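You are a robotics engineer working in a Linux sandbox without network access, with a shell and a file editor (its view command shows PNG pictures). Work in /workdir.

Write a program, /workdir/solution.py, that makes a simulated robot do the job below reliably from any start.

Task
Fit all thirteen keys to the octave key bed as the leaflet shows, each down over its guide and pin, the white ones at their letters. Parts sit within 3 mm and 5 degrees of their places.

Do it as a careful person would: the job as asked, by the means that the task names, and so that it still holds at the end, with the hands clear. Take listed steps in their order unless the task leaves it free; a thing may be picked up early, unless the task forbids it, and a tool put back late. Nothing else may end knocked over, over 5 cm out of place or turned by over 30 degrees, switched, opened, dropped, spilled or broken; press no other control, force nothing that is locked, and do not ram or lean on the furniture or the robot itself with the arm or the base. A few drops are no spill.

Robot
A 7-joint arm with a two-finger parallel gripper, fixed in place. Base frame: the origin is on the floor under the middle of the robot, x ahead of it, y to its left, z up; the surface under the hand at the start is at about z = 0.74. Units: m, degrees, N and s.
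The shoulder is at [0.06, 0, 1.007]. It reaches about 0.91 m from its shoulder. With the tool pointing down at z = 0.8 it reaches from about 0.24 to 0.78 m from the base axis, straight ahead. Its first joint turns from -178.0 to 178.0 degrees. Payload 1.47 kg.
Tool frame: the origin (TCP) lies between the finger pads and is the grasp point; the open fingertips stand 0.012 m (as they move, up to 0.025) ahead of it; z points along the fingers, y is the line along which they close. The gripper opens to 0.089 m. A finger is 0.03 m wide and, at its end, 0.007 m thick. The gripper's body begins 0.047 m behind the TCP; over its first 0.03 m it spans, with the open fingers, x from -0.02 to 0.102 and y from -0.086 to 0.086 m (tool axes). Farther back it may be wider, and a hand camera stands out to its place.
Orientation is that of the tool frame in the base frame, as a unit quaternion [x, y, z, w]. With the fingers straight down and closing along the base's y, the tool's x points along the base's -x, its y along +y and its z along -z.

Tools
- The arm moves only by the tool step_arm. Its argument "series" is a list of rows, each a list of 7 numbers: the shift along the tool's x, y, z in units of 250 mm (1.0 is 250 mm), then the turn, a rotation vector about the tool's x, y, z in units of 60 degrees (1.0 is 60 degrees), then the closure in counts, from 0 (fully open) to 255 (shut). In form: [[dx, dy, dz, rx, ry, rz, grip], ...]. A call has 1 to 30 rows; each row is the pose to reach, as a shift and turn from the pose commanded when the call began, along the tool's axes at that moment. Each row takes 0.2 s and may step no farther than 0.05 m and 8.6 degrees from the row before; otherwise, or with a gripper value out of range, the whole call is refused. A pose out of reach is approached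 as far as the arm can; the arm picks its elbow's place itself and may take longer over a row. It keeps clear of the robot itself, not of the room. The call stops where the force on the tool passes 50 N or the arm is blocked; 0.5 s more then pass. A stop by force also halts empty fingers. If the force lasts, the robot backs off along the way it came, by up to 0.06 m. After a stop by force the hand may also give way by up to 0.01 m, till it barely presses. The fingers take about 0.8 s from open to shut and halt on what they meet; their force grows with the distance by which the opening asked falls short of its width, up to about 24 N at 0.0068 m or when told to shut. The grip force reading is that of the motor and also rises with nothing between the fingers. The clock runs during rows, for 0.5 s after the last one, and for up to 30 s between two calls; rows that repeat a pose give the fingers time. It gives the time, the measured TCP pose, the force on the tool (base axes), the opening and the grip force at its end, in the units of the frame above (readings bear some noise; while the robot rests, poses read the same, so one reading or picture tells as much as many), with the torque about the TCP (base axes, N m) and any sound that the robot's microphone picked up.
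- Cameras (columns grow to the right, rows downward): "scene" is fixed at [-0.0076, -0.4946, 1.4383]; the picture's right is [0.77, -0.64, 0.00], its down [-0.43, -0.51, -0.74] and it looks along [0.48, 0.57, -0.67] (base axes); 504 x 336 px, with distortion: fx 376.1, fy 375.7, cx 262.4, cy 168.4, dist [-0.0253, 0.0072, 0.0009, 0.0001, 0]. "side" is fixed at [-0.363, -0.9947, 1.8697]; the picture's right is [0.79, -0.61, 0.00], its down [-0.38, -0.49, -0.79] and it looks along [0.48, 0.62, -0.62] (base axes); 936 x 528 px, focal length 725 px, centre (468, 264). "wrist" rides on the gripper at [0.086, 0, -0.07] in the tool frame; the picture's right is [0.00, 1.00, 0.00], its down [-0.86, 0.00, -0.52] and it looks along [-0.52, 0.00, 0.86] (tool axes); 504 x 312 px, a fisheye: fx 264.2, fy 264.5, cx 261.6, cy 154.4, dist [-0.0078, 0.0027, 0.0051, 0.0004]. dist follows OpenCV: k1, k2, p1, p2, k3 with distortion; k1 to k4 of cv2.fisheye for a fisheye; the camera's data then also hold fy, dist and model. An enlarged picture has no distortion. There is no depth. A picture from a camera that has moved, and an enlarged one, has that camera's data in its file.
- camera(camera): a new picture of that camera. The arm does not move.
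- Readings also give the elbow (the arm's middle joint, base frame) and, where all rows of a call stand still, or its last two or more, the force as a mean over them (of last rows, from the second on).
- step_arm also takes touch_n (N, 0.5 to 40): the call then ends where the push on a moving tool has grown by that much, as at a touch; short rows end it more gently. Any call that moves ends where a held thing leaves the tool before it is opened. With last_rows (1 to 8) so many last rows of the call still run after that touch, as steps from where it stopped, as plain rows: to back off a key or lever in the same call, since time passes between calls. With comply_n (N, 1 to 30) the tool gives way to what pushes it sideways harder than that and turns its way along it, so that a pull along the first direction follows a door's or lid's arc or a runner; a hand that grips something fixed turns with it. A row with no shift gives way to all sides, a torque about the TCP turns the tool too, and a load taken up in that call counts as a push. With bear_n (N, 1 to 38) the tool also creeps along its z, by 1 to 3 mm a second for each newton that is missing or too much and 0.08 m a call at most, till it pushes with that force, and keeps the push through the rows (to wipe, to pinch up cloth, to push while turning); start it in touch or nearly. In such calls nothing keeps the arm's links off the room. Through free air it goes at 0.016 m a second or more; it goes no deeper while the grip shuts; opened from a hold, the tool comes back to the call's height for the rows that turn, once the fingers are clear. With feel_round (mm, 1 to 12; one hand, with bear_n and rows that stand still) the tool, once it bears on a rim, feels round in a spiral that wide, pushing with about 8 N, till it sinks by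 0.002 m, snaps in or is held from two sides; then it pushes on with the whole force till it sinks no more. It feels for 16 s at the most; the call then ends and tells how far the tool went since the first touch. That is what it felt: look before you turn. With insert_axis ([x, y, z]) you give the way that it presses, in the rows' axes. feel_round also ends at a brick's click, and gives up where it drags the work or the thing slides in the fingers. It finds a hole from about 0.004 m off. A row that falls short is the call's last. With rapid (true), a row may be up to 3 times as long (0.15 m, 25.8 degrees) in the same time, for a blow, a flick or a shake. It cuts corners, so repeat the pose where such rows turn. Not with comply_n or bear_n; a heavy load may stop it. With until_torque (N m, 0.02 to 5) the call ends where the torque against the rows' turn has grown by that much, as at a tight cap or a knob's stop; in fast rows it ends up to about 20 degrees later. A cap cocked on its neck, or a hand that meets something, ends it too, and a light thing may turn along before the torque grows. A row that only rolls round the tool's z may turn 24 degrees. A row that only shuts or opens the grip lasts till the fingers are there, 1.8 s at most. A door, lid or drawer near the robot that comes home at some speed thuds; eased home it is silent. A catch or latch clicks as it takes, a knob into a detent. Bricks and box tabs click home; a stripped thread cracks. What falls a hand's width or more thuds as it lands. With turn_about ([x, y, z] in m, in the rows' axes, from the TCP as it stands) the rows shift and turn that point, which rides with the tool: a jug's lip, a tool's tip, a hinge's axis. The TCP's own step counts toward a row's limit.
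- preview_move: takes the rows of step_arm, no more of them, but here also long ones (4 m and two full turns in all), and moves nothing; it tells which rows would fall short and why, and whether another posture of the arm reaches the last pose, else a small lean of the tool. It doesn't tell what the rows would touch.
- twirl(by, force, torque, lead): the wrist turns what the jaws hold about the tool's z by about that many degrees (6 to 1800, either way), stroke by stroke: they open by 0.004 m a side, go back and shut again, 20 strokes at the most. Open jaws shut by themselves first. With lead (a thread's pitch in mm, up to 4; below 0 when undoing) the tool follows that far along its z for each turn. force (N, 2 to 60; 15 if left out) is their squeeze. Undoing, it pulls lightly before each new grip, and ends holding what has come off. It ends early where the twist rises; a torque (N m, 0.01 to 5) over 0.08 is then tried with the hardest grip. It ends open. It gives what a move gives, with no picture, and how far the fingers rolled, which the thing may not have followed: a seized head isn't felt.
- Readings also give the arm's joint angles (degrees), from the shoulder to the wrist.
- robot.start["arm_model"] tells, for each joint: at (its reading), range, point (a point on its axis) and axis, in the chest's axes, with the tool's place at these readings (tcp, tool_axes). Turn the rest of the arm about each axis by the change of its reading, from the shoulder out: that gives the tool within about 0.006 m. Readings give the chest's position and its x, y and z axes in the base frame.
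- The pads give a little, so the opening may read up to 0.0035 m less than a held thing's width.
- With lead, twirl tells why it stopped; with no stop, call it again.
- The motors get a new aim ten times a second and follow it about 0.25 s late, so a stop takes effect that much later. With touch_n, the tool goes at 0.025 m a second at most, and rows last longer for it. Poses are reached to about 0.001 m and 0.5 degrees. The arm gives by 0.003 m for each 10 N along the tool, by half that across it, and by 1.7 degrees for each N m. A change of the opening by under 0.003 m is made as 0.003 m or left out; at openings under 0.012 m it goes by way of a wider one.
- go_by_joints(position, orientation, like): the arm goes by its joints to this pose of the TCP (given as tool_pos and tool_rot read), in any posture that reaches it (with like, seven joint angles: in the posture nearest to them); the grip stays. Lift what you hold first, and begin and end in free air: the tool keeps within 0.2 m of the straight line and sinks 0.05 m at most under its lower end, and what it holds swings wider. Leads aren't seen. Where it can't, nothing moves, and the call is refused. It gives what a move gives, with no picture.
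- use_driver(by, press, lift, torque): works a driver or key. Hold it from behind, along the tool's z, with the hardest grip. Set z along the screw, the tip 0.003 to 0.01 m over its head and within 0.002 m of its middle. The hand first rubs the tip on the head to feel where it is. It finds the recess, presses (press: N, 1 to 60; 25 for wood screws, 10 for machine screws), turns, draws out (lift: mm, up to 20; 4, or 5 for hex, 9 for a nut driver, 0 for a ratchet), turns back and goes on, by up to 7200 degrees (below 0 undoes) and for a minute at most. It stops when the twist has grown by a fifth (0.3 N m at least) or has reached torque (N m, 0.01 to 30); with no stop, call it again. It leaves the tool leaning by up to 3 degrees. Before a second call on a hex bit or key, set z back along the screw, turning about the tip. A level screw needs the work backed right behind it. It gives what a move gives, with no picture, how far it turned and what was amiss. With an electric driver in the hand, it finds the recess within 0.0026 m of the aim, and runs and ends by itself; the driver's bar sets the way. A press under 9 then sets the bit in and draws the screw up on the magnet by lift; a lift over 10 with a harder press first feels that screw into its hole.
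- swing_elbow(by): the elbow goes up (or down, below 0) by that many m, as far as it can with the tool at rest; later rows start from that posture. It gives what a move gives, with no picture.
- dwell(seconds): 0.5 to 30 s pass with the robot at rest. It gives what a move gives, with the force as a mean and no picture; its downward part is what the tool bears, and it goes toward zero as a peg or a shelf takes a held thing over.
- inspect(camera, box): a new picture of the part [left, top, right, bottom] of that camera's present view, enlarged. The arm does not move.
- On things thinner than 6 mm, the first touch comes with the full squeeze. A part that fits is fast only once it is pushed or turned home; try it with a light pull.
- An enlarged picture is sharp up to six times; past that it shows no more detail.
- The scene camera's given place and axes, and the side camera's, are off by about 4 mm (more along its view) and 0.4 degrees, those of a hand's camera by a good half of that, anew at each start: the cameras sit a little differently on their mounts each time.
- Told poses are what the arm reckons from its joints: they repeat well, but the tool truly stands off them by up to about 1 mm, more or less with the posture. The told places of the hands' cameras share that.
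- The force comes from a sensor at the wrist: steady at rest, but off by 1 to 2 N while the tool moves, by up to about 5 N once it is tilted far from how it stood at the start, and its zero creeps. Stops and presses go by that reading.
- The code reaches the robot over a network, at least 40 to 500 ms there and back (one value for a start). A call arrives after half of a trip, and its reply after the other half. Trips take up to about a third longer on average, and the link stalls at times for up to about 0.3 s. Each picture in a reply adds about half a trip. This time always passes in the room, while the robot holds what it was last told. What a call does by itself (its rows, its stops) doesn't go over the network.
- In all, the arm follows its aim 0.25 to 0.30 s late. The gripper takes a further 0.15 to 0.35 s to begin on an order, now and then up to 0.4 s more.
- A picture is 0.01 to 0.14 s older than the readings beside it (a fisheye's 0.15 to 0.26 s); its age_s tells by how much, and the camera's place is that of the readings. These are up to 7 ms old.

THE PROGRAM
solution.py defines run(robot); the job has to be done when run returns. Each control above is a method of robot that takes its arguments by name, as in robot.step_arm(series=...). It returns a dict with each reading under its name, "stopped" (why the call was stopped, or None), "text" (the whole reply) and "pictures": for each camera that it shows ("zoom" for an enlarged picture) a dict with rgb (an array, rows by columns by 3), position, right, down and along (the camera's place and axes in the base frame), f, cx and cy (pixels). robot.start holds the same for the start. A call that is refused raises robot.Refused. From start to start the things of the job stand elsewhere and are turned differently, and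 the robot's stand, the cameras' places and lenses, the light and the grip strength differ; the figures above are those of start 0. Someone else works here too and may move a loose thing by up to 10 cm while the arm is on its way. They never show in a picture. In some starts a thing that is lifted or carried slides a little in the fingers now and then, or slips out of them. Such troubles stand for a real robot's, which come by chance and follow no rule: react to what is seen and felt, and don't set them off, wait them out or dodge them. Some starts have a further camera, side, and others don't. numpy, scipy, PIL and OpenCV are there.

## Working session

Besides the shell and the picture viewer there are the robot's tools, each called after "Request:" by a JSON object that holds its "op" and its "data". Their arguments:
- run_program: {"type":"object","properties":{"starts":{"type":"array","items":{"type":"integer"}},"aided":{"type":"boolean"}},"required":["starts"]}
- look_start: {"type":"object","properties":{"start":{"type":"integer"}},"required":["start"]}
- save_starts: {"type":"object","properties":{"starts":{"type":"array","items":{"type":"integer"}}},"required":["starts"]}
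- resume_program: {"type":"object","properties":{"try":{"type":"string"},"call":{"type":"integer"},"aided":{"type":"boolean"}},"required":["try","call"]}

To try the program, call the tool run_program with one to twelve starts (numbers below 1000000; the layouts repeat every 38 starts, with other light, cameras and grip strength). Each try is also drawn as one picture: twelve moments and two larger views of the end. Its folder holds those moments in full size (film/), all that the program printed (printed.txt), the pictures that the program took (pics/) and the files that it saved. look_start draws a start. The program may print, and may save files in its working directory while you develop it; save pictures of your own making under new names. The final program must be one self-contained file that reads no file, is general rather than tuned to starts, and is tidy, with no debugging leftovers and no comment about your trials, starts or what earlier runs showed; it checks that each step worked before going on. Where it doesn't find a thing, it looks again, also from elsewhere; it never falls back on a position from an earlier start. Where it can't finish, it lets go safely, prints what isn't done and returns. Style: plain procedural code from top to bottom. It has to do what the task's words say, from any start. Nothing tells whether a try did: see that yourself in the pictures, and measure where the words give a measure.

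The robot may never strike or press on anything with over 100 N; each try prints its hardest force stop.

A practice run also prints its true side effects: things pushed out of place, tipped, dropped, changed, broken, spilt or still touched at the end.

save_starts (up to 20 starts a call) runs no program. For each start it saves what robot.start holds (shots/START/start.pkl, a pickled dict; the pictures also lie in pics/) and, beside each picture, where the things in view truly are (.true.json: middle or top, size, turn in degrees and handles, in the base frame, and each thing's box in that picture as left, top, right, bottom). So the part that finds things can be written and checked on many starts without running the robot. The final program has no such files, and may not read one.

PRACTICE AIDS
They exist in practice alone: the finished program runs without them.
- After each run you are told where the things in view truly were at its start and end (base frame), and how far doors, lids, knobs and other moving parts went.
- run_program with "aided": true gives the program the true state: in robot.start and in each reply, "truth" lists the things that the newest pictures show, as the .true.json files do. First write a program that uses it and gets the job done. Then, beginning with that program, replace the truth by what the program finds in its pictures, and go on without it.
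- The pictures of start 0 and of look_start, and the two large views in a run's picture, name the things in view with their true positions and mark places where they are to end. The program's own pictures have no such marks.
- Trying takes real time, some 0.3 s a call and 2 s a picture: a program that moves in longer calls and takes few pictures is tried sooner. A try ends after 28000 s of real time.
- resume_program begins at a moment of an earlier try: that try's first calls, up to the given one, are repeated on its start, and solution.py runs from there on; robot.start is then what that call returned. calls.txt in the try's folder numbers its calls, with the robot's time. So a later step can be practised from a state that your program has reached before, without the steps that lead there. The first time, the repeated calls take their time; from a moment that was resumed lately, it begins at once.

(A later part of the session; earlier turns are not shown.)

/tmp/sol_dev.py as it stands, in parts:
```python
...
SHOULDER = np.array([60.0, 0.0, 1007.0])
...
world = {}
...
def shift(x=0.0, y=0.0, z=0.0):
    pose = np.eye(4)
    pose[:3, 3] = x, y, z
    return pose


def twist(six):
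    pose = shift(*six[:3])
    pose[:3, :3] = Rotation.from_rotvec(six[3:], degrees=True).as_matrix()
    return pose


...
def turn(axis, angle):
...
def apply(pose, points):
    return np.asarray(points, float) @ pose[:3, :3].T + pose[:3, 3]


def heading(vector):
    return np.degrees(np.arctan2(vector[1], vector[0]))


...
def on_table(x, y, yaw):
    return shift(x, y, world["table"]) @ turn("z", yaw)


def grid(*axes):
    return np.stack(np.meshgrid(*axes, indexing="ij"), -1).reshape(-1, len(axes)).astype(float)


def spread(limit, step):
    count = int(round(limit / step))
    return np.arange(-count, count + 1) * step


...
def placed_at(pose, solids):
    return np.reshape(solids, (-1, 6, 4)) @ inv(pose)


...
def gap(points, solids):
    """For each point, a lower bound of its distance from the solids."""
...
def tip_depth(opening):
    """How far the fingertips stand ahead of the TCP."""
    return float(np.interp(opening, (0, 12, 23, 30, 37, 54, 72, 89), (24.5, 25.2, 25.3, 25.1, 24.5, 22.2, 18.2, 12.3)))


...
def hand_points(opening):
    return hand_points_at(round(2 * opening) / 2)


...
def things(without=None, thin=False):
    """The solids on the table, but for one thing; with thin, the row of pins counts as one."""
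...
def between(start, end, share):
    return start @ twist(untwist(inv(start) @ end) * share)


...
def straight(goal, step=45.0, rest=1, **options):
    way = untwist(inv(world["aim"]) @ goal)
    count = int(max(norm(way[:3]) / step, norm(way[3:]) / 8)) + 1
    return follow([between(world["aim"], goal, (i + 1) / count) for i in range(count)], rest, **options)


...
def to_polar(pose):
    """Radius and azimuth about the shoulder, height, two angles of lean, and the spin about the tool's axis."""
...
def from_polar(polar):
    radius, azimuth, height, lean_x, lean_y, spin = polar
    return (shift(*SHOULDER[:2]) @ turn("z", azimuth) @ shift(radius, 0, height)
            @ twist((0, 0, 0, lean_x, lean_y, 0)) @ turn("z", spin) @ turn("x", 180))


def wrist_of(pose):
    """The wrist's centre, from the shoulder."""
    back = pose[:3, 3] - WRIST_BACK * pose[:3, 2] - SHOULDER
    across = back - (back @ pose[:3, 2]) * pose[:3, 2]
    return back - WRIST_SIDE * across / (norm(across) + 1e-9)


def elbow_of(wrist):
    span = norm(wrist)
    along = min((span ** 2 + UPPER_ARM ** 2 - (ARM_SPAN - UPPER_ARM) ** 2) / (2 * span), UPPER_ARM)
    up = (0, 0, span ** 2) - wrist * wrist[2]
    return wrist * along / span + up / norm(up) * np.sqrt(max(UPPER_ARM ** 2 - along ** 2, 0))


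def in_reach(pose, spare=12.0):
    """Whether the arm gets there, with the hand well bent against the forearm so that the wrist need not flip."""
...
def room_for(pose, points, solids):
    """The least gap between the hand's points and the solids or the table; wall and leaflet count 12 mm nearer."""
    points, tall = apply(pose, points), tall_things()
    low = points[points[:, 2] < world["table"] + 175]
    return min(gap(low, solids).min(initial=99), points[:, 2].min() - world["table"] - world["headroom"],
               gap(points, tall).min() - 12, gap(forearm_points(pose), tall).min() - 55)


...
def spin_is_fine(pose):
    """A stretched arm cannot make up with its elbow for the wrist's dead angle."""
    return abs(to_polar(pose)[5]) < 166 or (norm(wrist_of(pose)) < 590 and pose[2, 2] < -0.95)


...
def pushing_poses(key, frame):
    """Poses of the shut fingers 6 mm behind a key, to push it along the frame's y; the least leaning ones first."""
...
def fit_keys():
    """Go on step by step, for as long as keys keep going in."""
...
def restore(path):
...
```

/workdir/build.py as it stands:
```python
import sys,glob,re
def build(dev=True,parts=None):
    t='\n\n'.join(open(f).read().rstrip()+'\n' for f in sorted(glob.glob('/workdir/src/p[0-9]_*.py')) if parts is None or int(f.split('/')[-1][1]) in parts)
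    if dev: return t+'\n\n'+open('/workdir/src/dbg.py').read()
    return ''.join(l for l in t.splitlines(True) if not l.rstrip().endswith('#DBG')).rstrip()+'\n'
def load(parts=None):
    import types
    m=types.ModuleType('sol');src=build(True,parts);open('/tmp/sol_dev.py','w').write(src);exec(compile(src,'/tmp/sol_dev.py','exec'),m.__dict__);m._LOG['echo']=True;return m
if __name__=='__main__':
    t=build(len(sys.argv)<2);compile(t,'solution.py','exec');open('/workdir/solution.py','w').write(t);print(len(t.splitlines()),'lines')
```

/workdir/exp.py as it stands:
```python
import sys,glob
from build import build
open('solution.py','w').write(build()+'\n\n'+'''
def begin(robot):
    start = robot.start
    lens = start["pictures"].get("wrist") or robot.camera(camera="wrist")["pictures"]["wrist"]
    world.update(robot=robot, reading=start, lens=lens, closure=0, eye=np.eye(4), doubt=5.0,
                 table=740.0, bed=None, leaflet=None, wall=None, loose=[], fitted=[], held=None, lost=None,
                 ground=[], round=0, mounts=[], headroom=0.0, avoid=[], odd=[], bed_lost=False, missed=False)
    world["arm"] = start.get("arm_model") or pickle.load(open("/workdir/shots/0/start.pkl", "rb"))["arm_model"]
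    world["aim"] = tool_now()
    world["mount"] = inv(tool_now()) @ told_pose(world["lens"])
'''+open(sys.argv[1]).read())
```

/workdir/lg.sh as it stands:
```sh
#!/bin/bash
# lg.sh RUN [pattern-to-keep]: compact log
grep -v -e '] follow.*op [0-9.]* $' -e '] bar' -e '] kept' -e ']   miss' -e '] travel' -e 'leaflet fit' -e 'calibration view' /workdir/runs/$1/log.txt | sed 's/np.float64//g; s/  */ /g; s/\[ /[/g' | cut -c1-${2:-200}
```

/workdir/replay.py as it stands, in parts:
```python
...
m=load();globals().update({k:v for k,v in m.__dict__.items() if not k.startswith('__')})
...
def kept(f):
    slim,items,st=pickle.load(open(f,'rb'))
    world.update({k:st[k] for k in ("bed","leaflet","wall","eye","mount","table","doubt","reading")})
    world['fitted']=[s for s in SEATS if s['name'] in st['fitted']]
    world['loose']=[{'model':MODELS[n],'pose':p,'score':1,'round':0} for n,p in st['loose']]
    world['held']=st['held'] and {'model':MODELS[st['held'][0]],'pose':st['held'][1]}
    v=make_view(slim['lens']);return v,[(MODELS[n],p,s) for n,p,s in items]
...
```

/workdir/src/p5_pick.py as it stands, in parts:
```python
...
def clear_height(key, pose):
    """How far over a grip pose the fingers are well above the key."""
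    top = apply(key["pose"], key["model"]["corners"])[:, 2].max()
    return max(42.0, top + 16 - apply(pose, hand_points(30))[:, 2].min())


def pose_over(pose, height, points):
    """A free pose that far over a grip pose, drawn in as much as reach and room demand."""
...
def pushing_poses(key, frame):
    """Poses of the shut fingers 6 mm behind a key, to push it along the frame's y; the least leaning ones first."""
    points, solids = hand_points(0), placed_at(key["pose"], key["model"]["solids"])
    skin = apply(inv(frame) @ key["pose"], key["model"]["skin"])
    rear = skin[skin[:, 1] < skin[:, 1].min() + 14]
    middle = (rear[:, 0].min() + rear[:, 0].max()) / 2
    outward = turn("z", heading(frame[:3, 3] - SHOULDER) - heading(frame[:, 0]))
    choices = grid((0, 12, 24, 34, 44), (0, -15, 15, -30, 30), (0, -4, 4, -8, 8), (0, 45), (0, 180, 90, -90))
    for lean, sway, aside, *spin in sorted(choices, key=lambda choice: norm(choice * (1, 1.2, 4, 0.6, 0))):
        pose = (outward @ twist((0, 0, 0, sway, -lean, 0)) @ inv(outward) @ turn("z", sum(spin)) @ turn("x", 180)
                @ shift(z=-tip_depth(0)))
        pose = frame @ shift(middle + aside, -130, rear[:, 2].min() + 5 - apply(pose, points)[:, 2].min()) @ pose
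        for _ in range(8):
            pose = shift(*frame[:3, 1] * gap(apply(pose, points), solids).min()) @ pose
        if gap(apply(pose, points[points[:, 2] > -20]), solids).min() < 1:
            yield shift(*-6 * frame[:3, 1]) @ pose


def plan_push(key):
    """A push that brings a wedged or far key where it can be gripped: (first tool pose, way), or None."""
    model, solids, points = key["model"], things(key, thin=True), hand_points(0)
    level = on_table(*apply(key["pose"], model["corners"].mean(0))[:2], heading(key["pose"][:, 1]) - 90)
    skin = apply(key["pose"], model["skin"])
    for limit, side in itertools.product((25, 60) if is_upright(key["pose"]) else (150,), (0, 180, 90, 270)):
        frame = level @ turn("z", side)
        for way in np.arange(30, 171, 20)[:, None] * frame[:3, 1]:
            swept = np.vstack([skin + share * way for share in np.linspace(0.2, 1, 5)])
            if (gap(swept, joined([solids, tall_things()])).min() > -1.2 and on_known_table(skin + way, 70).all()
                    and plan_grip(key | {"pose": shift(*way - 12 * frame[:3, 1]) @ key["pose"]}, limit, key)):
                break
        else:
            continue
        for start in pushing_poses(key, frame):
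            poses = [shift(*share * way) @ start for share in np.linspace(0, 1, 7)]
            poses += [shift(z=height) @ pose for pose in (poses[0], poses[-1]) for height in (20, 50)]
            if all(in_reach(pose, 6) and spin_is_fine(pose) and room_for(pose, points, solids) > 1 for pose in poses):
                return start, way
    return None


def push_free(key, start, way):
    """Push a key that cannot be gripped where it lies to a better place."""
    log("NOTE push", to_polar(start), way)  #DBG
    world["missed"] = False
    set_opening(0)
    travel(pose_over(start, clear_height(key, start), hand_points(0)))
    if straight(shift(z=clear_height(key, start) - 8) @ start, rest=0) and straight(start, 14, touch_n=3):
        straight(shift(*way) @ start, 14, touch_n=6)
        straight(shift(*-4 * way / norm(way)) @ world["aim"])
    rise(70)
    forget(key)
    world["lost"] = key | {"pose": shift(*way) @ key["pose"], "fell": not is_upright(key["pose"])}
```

```bash
cd /workdir && cat > /tmp/p.py <<'E'
from replay import *
import time
_LOG=m._LOG;_LOG['level']=0
f='runs/021_start9/dbg/087_confirm.pkl'
kept(f);world['headroom']=0;world['ground']=pickle.load(open(f,'rb'))[2]['ground']
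key=world['loose'][0]
model, solids0,points = key["model"], things(key, thin=True),hand_points(0)
level = on_table(*apply(key["pose"], model["corners"].mean(0))[:2], heading(key["pose"][:, 1]) - 90)
frame=level@turn('z',270);way=70*frame[:3,1]
solids=placed_at(key["pose"], key["model"]["solids"])
outward = turn("z", heading(frame[:3, 3] - SHOULDER) - heading(frame[:, 0]))
rng=np.random.default_rng(0);R=[]
for _ in range(12000):
    lean,sway,spin,aside=rng.uniform((25,-40,-180,-25),(55,40,180,25))
    pose = (outward @ twist((0, 0, 0, sway, -lean, 0)) @ inv(outward) @ turn("z", spin) @ turn("x", 180)@ shift(z=-tip_depth(0)))
    pose = frame @ shift(aside, -130, 5 - apply(pose, points)[:, 2].min()) @ pose
    for _ in range(8):
        pose = shift(*frame[:3, 1] * gap(apply(pose, points), solids).min()) @ pose
    g=gap(apply(pose, points), solids);z=points[g.argmin(),2]
    start=shift(*-6 * frame[:3, 1]) @ pose
    if g.min()<1 and in_reach(start,6):
        R.append((round(room_for(start,points,solids0),1),np.round([lean,sway,spin,aside]),round(z),round(norm(wrist_of(start))),to_polar(start)[5].round()))
print(len(R),sum(r[0]>1 for r in R))
for r in sorted(R,key=lambda r:-r[0])[:45]: print(*r)
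E
python3 - < /tmp/p.py
```

```text
698 32
5.0 [ 41.  24. -91. -10.] 4 640 29.0
5.0 [  44.    6. -125.  -20.] 4 634 -6.0
5.0 [  41.    8. -140.  -19.] 4 641 -21.0
5.0 [  41.   19. -111.   -6.] 4 638 7.0
5.0 [  38.   18. -115.    1.] 4 640 3.0
5.0 [  40.   13. -115.   -7.] 4 637 4.0
5.0 [  41.   10. -113.  -20.] 4 641 7.0
5.0 [ 41.  24. -98.   2.] 4 634 20.0
5.0 [  44.   13. -107.  -20.] 4 636 12.0
5.0 [  41.   26. -107.   -2.] 0 642 12.0
5.0 [ 45.  26. -82. -16.] 0 641 37.0
5.0 [ 36.   5. 107.  -5.] 4 642 -135.0
5.0 [  43.    7. -118.  -19.] 4 635 1.0
5.0 [ 40.  27. -89.  -4.] 4 641 30.0
5.0 [  40.    7. -141.  -18.] 4 640 -21.0
5.0 [  44.   12. -119.  -13.] 4 633 -1.0
5.0 [  40.   12. -125.  -13.] 4 640 -6.0
5.0 [  44.   25. -101.  -17.] 0 642 18.0
5.0 [  43.   16. -102.  -24.] 4 641 18.0
4.6 [  41.   10. -113.  -14.] 4 637 6.0
4.1 [  42.   12. -115.   -2.] 4 630 4.0
3.4 [ 41.  26. -91.   9.] 4 632 27.0
3.1 [ 36.   3. 119.  -0.] 4 640 -123.0
2.8 [ 39.  26. -85.   1.] 4 642 33.0
2.7 [  37.   15. -126.    2.] 4 641 -8.0
2.6 [  42.    7. -129.   -9.] 4 632 -11.0
2.4 [  38.    9. -139.   -6.] 4 641 -20.0
2.2 [  36.   19. -123.   10.] 4 641 -5.0
2.2 [  39.    7. -116.  -14.] 4 641 3.0
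2.0 [  42.   -1. -144.  -20.] 4 637 -25.0
1.9 [  39.   11. -139.    1.] 4 635 -21.0
1.2 [  41.    5. -143.   -6.] 4 633 -24.0
1.0 [35. 13. 33.  8.] 4 643 151.0
0.9 [  42.   13. -103.  -13.] 4 635 16.0
0.4 [  41.   21. -101.   12.] 4 628 17.0
0.4 [  41.   -1. -146.  -17.] 4 637 -27.0
0.3 [ 35.   5. 119.   6.] 4 641 -123.0
0.1 [  37.    6. -149.   -4.] 4 640 -31.0
0.1 [  42.    3. -123.  -18.] 4 638 -4.0
-0.1 [ 41.  26. -74.  -7.] 0 643 45.0
-0.3 [ 37.  22. -98.   3.] 4 641 20.0
-1.1 [  37.    8. -147.    4.] 4 638 -29.0
-1.1 [  39.   -1. -159.  -19.] 4 641 -40.0
-1.1 [  41.    1. -144.   -9.] 4 633 -25.0
-1.5 [  41.    6. -146.    3.] 4 630 -28.0
```

```bash
cd /workdir && python3 - <<'E'
p='src/p5_pick.py';t=open(p).read()
t=t.replace('''grid((0, 12, 24, 34, 44), (0, -15, 15, -30, 30), (0, -4, 4, -8, 8), (0, 45), (0, 180, 90, -90))''','''grid((0, 12, 24, 33, 41), spread(24, 12), spread(8, 4), spread(30, 30), (0, 180, 90, -90))''')
open(p,'w').write(t)
E
cat > /tmp/p.py <<'E'
from replay import *
import time
_LOG=m._LOG;_LOG['level']=0
f='runs/021_start9/dbg/087_confirm.pkl'
kept(f);world['headroom']=0;world['ground']=pickle.load(open(f,'rb'))[2]['ground']
key=world['loose'][0]
for pose in (key['pose'],on_table(213,814,-77),on_table(210,830,-79)):
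    key['pose']=pose
    t=time.time();p=plan_push(key);print('push',p and (to_polar(p[0]),p[1]),time.time()-t)
    if p: print(to_polar(pose_over(p[0], clear_height(key, p[0]), hand_points(0))),clear_height(key,p[0]))
E
python3 - < /tmp/p.py; grep -n "kept" runs/021_start9/log.txt | grep -E "08[4-7]"
```

```text
push None 1.7498109340667725
push None 1.6916437149047852
push None 1.7082529067993164
952:[655.6|389] kept dbg/084_seat
976:[671.4|400] kept dbg/085_seat
980:[674.7|403] kept dbg/086_seated
989:[683.7|406] kept dbg/087_confirm
1085:[720.1|427] kept dbg/093_confirm
```

```bash
cd /workdir && cat > /tmp/p.py <<'E'
from replay import *
import time
_LOG=m._LOG;_LOG['level']=0
f='runs/021_start9/dbg/087_confirm.pkl'
kept(f);world['headroom']=0;world['ground']=pickle.load(open(f,'rb'))[2]['ground']
key=world['loose'][0]
model, solids,points = key["model"], things(key, thin=True),hand_points(0)
level = on_table(*apply(key["pose"], model["corners"].mean(0))[:2], heading(key["pose"][:, 1]) - 90)
frame=level@turn('z',270);way=70*frame[:3,1]
for start in pushing_poses(key, frame):
    if in_reach(start,6) and room_for(start,points,solids)>1:
        poses = [shift(*share * way) @ start for share in np.linspace(0, 1, 7)]
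        poses += [shift(z=height) @ pose for pose in (poses[0], poses[-1]) for height in (20, 50)]
        print(to_polar(start),round(norm(wrist_of(start))),[int(in_reach(p,6)) for p in poses],all(spin_is_fine(p) for p in poses),[round(room_for(p,points,solids)) for p in poses])
for p in poses:
    wrist = wrist_of(p);outward = wrist[:2] / norm(wrist[:2])
    print([heading((way[:2] @ outward, way[2])) for way in (wrist - elbow_of(wrist), p[:3, 2])])
E
python3 - < /tmp/p.py
```

```text
[842.31  80.38 773.71  11.13 -41.25  -1.83] 632 [1, 1, 0, 0, 0, 0, 0, 1, 1, 0, 0] True [2, 5, 5, 5, 5, 5, 5, 2, 2, 25, 55]
[844.2   80.14 773.71  11.3  -41.2   -1.59] 634 [1, 1, 0, 0, 0, 0, 0, 1, 1, 0, 0] True [4, 5, 5, 5, 5, 5, 5, 4, 4, 25, 55]
[839.94  79.97 772.38  23.42 -41.34  28.57] 635 [1, 1, 0, 0, 0, 0, 0, 1, 1, 0, 0] True [5, 5, 5, 5, 5, 5, 5, 5, 5, 25, 55]
[841.86  79.73 772.38  23.59 -41.24  28.81] 637 [1, 1, 0, 0, 0, 0, 0, 1, 1, 0, 0] True [5, 5, 5, 5, 5, 5, 5, 7, 7, 25, 55]
[838.03  80.21 772.38  23.24 -41.43  28.33] 633 [1, 0, 0, 0, 0, 0, 0, 1, 1, 0, 0] True [3, 5, 5, 5, 5, 5, 5, 3, 3, 25, 55]
[846.11  79.9  773.71  11.47 -41.15  -1.36] 636 [1, 1, 0, 0, 0, 0, 0, 1, 1, 0, 0] True [5, 5, 5, 5, 5, 5, 5, 6, 6, 25, 55]
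[843.79  79.5  772.38  23.76 -41.14  29.04] 640 [1, 1, 0, 0, 0, 0, 0, 1, 1, 0, 0] True [5, 5, 5, 5, 5, 5, 5, 9, 9, 25, 55]
[836.14  80.46 772.38  23.07 -41.53  28.09] 631 [1, 0, 0, 0, 0, 0, 0, 1, 1, 0, 0] True [2, 5, 5, 5, 5, 5, 5, 2, 2, 25, 55]
[-21.8658709846533, -47.79201887220043]
[-24.934021884477627, -47.9682829462762]
[-27.50606561489408, -48.15341657595875]
[-29.765230846475824, -48.34800431084124]
[-31.802921658935784, -48.55267671628417]
[-33.672471656193416, -48.76811435520661]
[-35.40814231540849, -48.9950521082425]
[-21.134530669316764, -47.833854813882915]
[-19.55223377717979, -47.895025648770314]
[-34.07434486228119, -49.05143975850244]
[-31.81108945192503, -49.13428138114847]
```

```bash
cd /workdir && python3 - <<'E'
p='src/p5_pick.py';t=open(p).read()
t=t.replace('''def plan_push(key):
    """A push that brings a wedged or far key where it can be gripped: (first tool pose, way), or None."""''','''def end_of_push(start, way):
    """Where a push ends: a hand that leans outward rights itself as it comes nearer, with its tips at one height."""
    polar = to_polar(shift(*way) @ start)
    polar[4] += max(0.0, min(-polar[4], 0.25 * (to_polar(start)[0] - polar[0])))
    before, after = (apply(pose, hand_points(0))[:, 2].min() for pose in (start, from_polar(polar)))
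    return shift(z=before - after) @ from_polar(polar)


def plan_push(key):
    """A push that brings a wedged or far key where it can be gripped: (first tool pose, way), or None."""''')
t=t.replace('''            poses = [shift(*share * way) @ start for share in np.linspace(0, 1, 7)]
''','''            poses = [between(start, end_of_push(start, way), share) for share in np.linspace(0, 1, 7)]
''')
t=t.replace('''straight(shift(*way) @ start, 14, touch_n=6)''','''straight(end_of_push(start, way), 14, touch_n=6)''')
open(p,'w').write(t)
E
cat > /tmp/p.py <<'E'
from replay import *
import time
_LOG=m._LOG;_LOG['level']=0
f='runs/021_start9/dbg/087_confirm.pkl'
kept(f);world['headroom']=0;world['ground']=pickle.load(open(f,'rb'))[2]['ground']
key=world['loose'][0]
for pose in (key['pose'],on_table(213,814,-77),on_table(210,830,-79)):
    key['pose']=pose
    t=time.time();p=plan_push(key);print('push',p and (to_polar(p[0]),p[1],to_polar(end_of_push(*p))),time.time()-t)
    if p: print(to_polar(pose_over(p[0], clear_height(key, p[0]), hand_points(0))),clear_height(key,p[0]))
E
python3 - < /tmp/p.py
cat > /tmp/e2.py <<'E'
def run(robot):
    begin(robot)
    restore("/workdir/runs/021_start9/dbg/086_seated.pkl")
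    world["closure"] = 180
    try:
        fit_keys()
    except Trouble as t:
        print("Stopped", t)
E
python3 exp.py /tmp/e2.py; sed -n 400,406p runs/021_start9/calls.txt | cut -c1-150
```

```text
push (array([842.31,  80.38, 773.71,  11.13, -41.25,  -1.83]), array([ 22.26, -66.37,   0.  ]), array([781.3 ,  77.95, 773.8 ,  12.86, -25.48,   0.59])) 2.3120310306549072
[836.31  80.38 815.71  11.13 -41.25  -1.83] 42.0
push None 6.195521831512451
push None 6.061574220657349
400 671.5 s inspect
401 673.3 s step_arm
402 674.7 s step_arm
403 674.9 s inspect
404 682.2 s step_arm
405 683.7 s step_arm
406 683.8 s inspect
```

Request:
{"op": "resume_program", "data": {"try": "021_start9", "call": 403}}

```text
start 9: the program ran to its end; ended at 770 s after 55 calls; force stops 0; side effects: none; picture: runs/022_start9/film.png
truly, at the start (base frame, m): octave key bed middle [0.377, 0.47, 0.762], turned 134.0 degrees; low c note key middle [0.38, 0.247, 0.75], turned -36.0 degrees; d note key middle [0.16, 0.519, 0.75], turned -39.0 degrees; e note key middle [0.532, 0.41, 0.75], turned -56.0 degrees; f note key middle [0.542, 0.211, 0.75], turned -43.0 degrees; g note key middle [0.295, 0.654, 0.75], turned -48.0 degrees; a note key middle [0.648, 0.374, 0.75], turned -62.0 degrees; b note key middle [0.105, 0.607, 0.75], turned 132.0 degrees; high c note key middle [0.214, 0.802, 0.75], turned -71.0 degrees; sharp key middle [0.268, 0.749, 0.755], turned -51.0 degrees; sharp key middle [0.165, 0.592, 0.755], turned -47.0 degrees; sharp key middle [0.571, 0.38, 0.755], turned -43.0 degrees; sharp key middle [0.672, 0.288, 0.755], turned 122.0 degrees; sharp key middle [0.417, 0.196, 0.755], turned -60.0 degrees
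truly, at the end (base frame, m): octave key bed middle [0.377, 0.47, 0.762], turned 134.0 degrees; low c note key middle [0.444, 0.42, 0.77], turned 134.0 degrees; d note key middle [0.428, 0.437, 0.77], turned 134.0 degrees; e note key middle [0.412, 0.454, 0.77], turned 134.0 degrees; f note key middle [0.395, 0.471, 0.77], turned 134.0 degrees; g note key middle [0.379, 0.488, 0.77], turned 134.0 degrees; a note key middle [0.363, 0.505, 0.77], turned 133.0 degrees; b note key middle [0.347, 0.522, 0.77], turned 134.0 degrees; high c note key middle [0.33, 0.539, 0.77], turned 134.0 degrees; sharp key middle [0.334, 0.499, 0.775], turned 133.0 degrees; sharp key middle [0.372, 0.46, 0.775], turned 134.0 degrees; sharp key middle [0.401, 0.43, 0.775], turned 134.0 degrees; sharp key middle [0.353, 0.479, 0.775], turned 134.0 degrees; sharp key middle [0.42, 0.41, 0.775], turned 134.0 degrees; key module leaflet middle [0.577, 0.689, 0.873], turned -45.0 degrees
truly, parts that move: notebook cover turns from 0 (shut) to 178 (open) degrees: -0 at the start, -0 to -0 on the way, -0 at the end
```

```bash
cd /workdir && ./lg.sh 022_start9 | grep -v "  key \|] key [0-9]" | head -60; ls runs/022_start9/dbg | grep jpg | tr '\n' ' '
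```

```text
[674.9|None] ===== high C
[674.9|None] NOTE push [842.31 80.38 773.71 11.13 -41.25 -1.83] [22.26 -66.37 0. ]
[697.1|9] keys [('high C', 0.99, 240, 750, -58)]
[697.1|9] ===== high C
[697.1|9] grip high C 11.33 [-0. -52.39 36.51 -122.05 -122.05 -10.68] 32.60
[699.2|10] posture [107.9 27.1 -28.8 83.7 -9.5 48.2 45.6] [85.79 24.76 0. 82.86 -26.36 51.19 54.83] [85.4, 24.7, 0.5, 83.1, -27.0, 51.1, 55.4] dev 8.37 [-0.01 0.38 -0.01 0.03 0.32 0.06] None
[701.5|12] confirm high C [array([1. , 0.5])] [0.76 -0.24 -0.41 0.01 0. -0.01]
[708.1|16] gripped 22.40 22.60 28.50 [-0.33 -0.37 0.31 -0.03 0.27 0.03]
[709.7|17] lay down at 0 [256.52 590.58 739.21 0. 0. -63.41]
[711.6|19] in hand high C 1.00 56 [0.07 -1.25 -0. -0.01 0.01 -0.08] free 1.00 [0.01 0.13 -0.26 -0.9 0. -0.03]
[711.6|19] SLID 0.98 [0.08 -1.52 -0.39 -0.14 0.02 -0.1 ]
[717.0|21] follow 10 {'touch_n': 6} miss [1.82 -0.94 -8.03 -0.08 0.06 -0.02] q [75.3, 33.5, 1.9, 106.2, -16.1, 34.7, 62.9] F [0.5, -0.5, 0.9] [-0.01, 0.15, -0.01] op 0.02 stopped in row 10: the force 
[717.0|21] laid [-0.05 0.97 -0.72]
[720.1|23] ===== high C
[720.1|23] grip high C 0.00 [-0. -48. 36.9 127.28 127.28 0. ] 32.60
[721.5|25] confirm high C [array([1. , 0.5])] [-0.36 1.18 -0.12 -0. 0. 0.07]
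[728.2|29] gripped 22.40 22.60 28.20 [-0.09 -0.2 0.19 -0.25 0.06 -0.04]
[737.5|33] in hand high C 0.98 55 [0.07 -0.87 0.01 0. 0. -0.07] free 0.95 [0. -0.25 -0.02 0.26 -0. 0.01]
[737.5|33] hole 0.50
[737.5|33] bed from here 0.95 44 [-0. 0.08 -0.09 0. 0. -0.03] aim [-0.6 0.64 -0.44 0. -0.19 0.23]
[739.6|35] in hand high C 1.00 55 [0.01 -0.07 -0. 0. -0. -0.01] free 0.95 [0. -0.25 -0.04 0.32 -0. 0.01]
[739.6|35] hole 0.50
[739.6|35] bed from here 0.94 34 [-0.13 -0.09 -0.08 0.01 -0. -0.08] aim [-0.13 0.25 0.1 -0.04 -0.29 -0.2 ]
[755.4|46] in hand high C 1.00 55 [0.02 -0.01 0. 0. 0. -0.02] free 0.95 [0. -0.33 -0.08 0.36 0. -0. ]
[755.4|46] hole 0.50
[755.4|46] bed from here 0.96 23 [-0.27 0.3 0.07 0. -0. -0.05] aim [-0.07 -0.23 -0.23 0.15 0.23 -0.08]
[755.4|46] before letting go [-0.33 -0.08 29.68 -0.41 -0.08 29.14]
[758.5|49] seated high C [1.0, 1.0, 0.68] [-0.09 -0.26 -0.04 0. -0.01 -0.04]
[760.3|50] posture [36.3 48. 39.7 74.5 -30.8 68.3 -145.9] [62.01 41.12 0. 75.79 -0.09 63.23 -161.7 ] [60.5, 41.2, 2.2, 75.7, -1.9, 63.3, -160.6] dev 21.36 [-0.59 -0.11 -0.13 0.2 0.05 0.13] None
[767.0|52] bed at the end 0.82 [-0.12 -0.23 -0.07 -0. -0.01 -0.01]
[770.0|54] bed at the end 0.90 [-0.16 0.21 -0.22 -0.04 0. 0.05]
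[770.0|54] seated C sharp [0.64, 0.75, 0.53] [0.28 -0.58 0.31 -0.63 0.47 0.34]
[770.0|54] seated D sharp [0.78, 0.81, 0.5] [0.15 -0.39 -0.01 -0.01 0.04 -0.16]
[770.0|54] seated F sharp [0.79, 0.74, 0.74] [-0.29 -0.36 -0.02 -0. 0.07 0.01]
[770.0|54] seated G sharp [0.8, 0.83, 0.86] [-0.49 -0.3 0. 0.01 0.06 -0.03]
[770.0|54] seated A sharp [0.75, 0.8, 0.61] [-0.03 -0.67 -0. 0.01 -0.14 -0.62]
[770.0|54] seated low C [0.97, 0.9, 0.58] [-0.07 -0.02 0.36 0. 0.15 0.15]
[770.0|54] seated D [0.94, 0.94, 0.94] [0.28 -0.48 0.45 0.02 -0.07 0.13]
[770.0|54] seated E [0.95, 0.92, 0.88] [-0.11 -0.52 0.25 0. -0.14 0.07]
[770.0|54] seated F [0.96, 0.96, 0.96] [0.01 -0.51 0.28 -0. -0.03 -0.04]
[770.0|54] seated G [0.95, 0.96, 0.95] [-0.16 -0.45 0.45 0.01 0.01 -0.1 ]
[770.0|54] seated A [0.94, 0.93, 0.94] [0.02 -0.43 0.45 0.01 0.07 -0.3 ]
[770.0|54] seated B [0.94, 0.96, 0.86] [-0.35 -0.51 0.2 -0.01 0.08 0.08]
[770.0|54] seated high C [0.96, 0.97, 0.62] [-0.34 -0.57 0.23 -0. 0.31 -0.04]
001_keys.jpg 002_confirm.jpg 003_laying.jpg 004_confirm.jpg 005_seat.jpg 006_seat.jpg 007_seat.jpg 008_seated.jpg 009_final.jpg 010_final.jpg 
```

View /workdir/runs/022_start9/film.png

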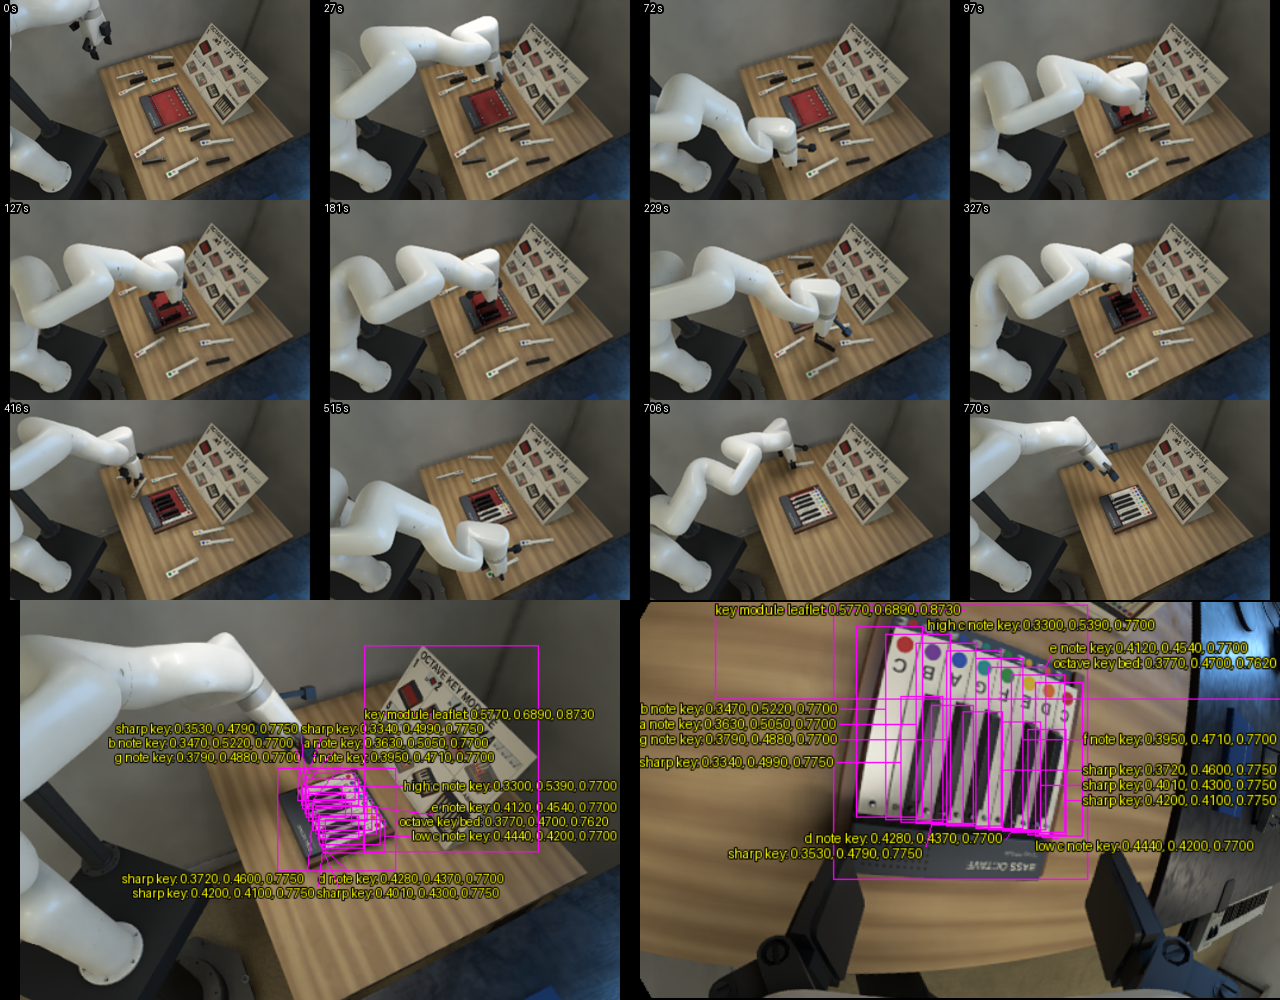

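```bash
cd /workdir && python3 build.py
```

```text
2033 lines
```

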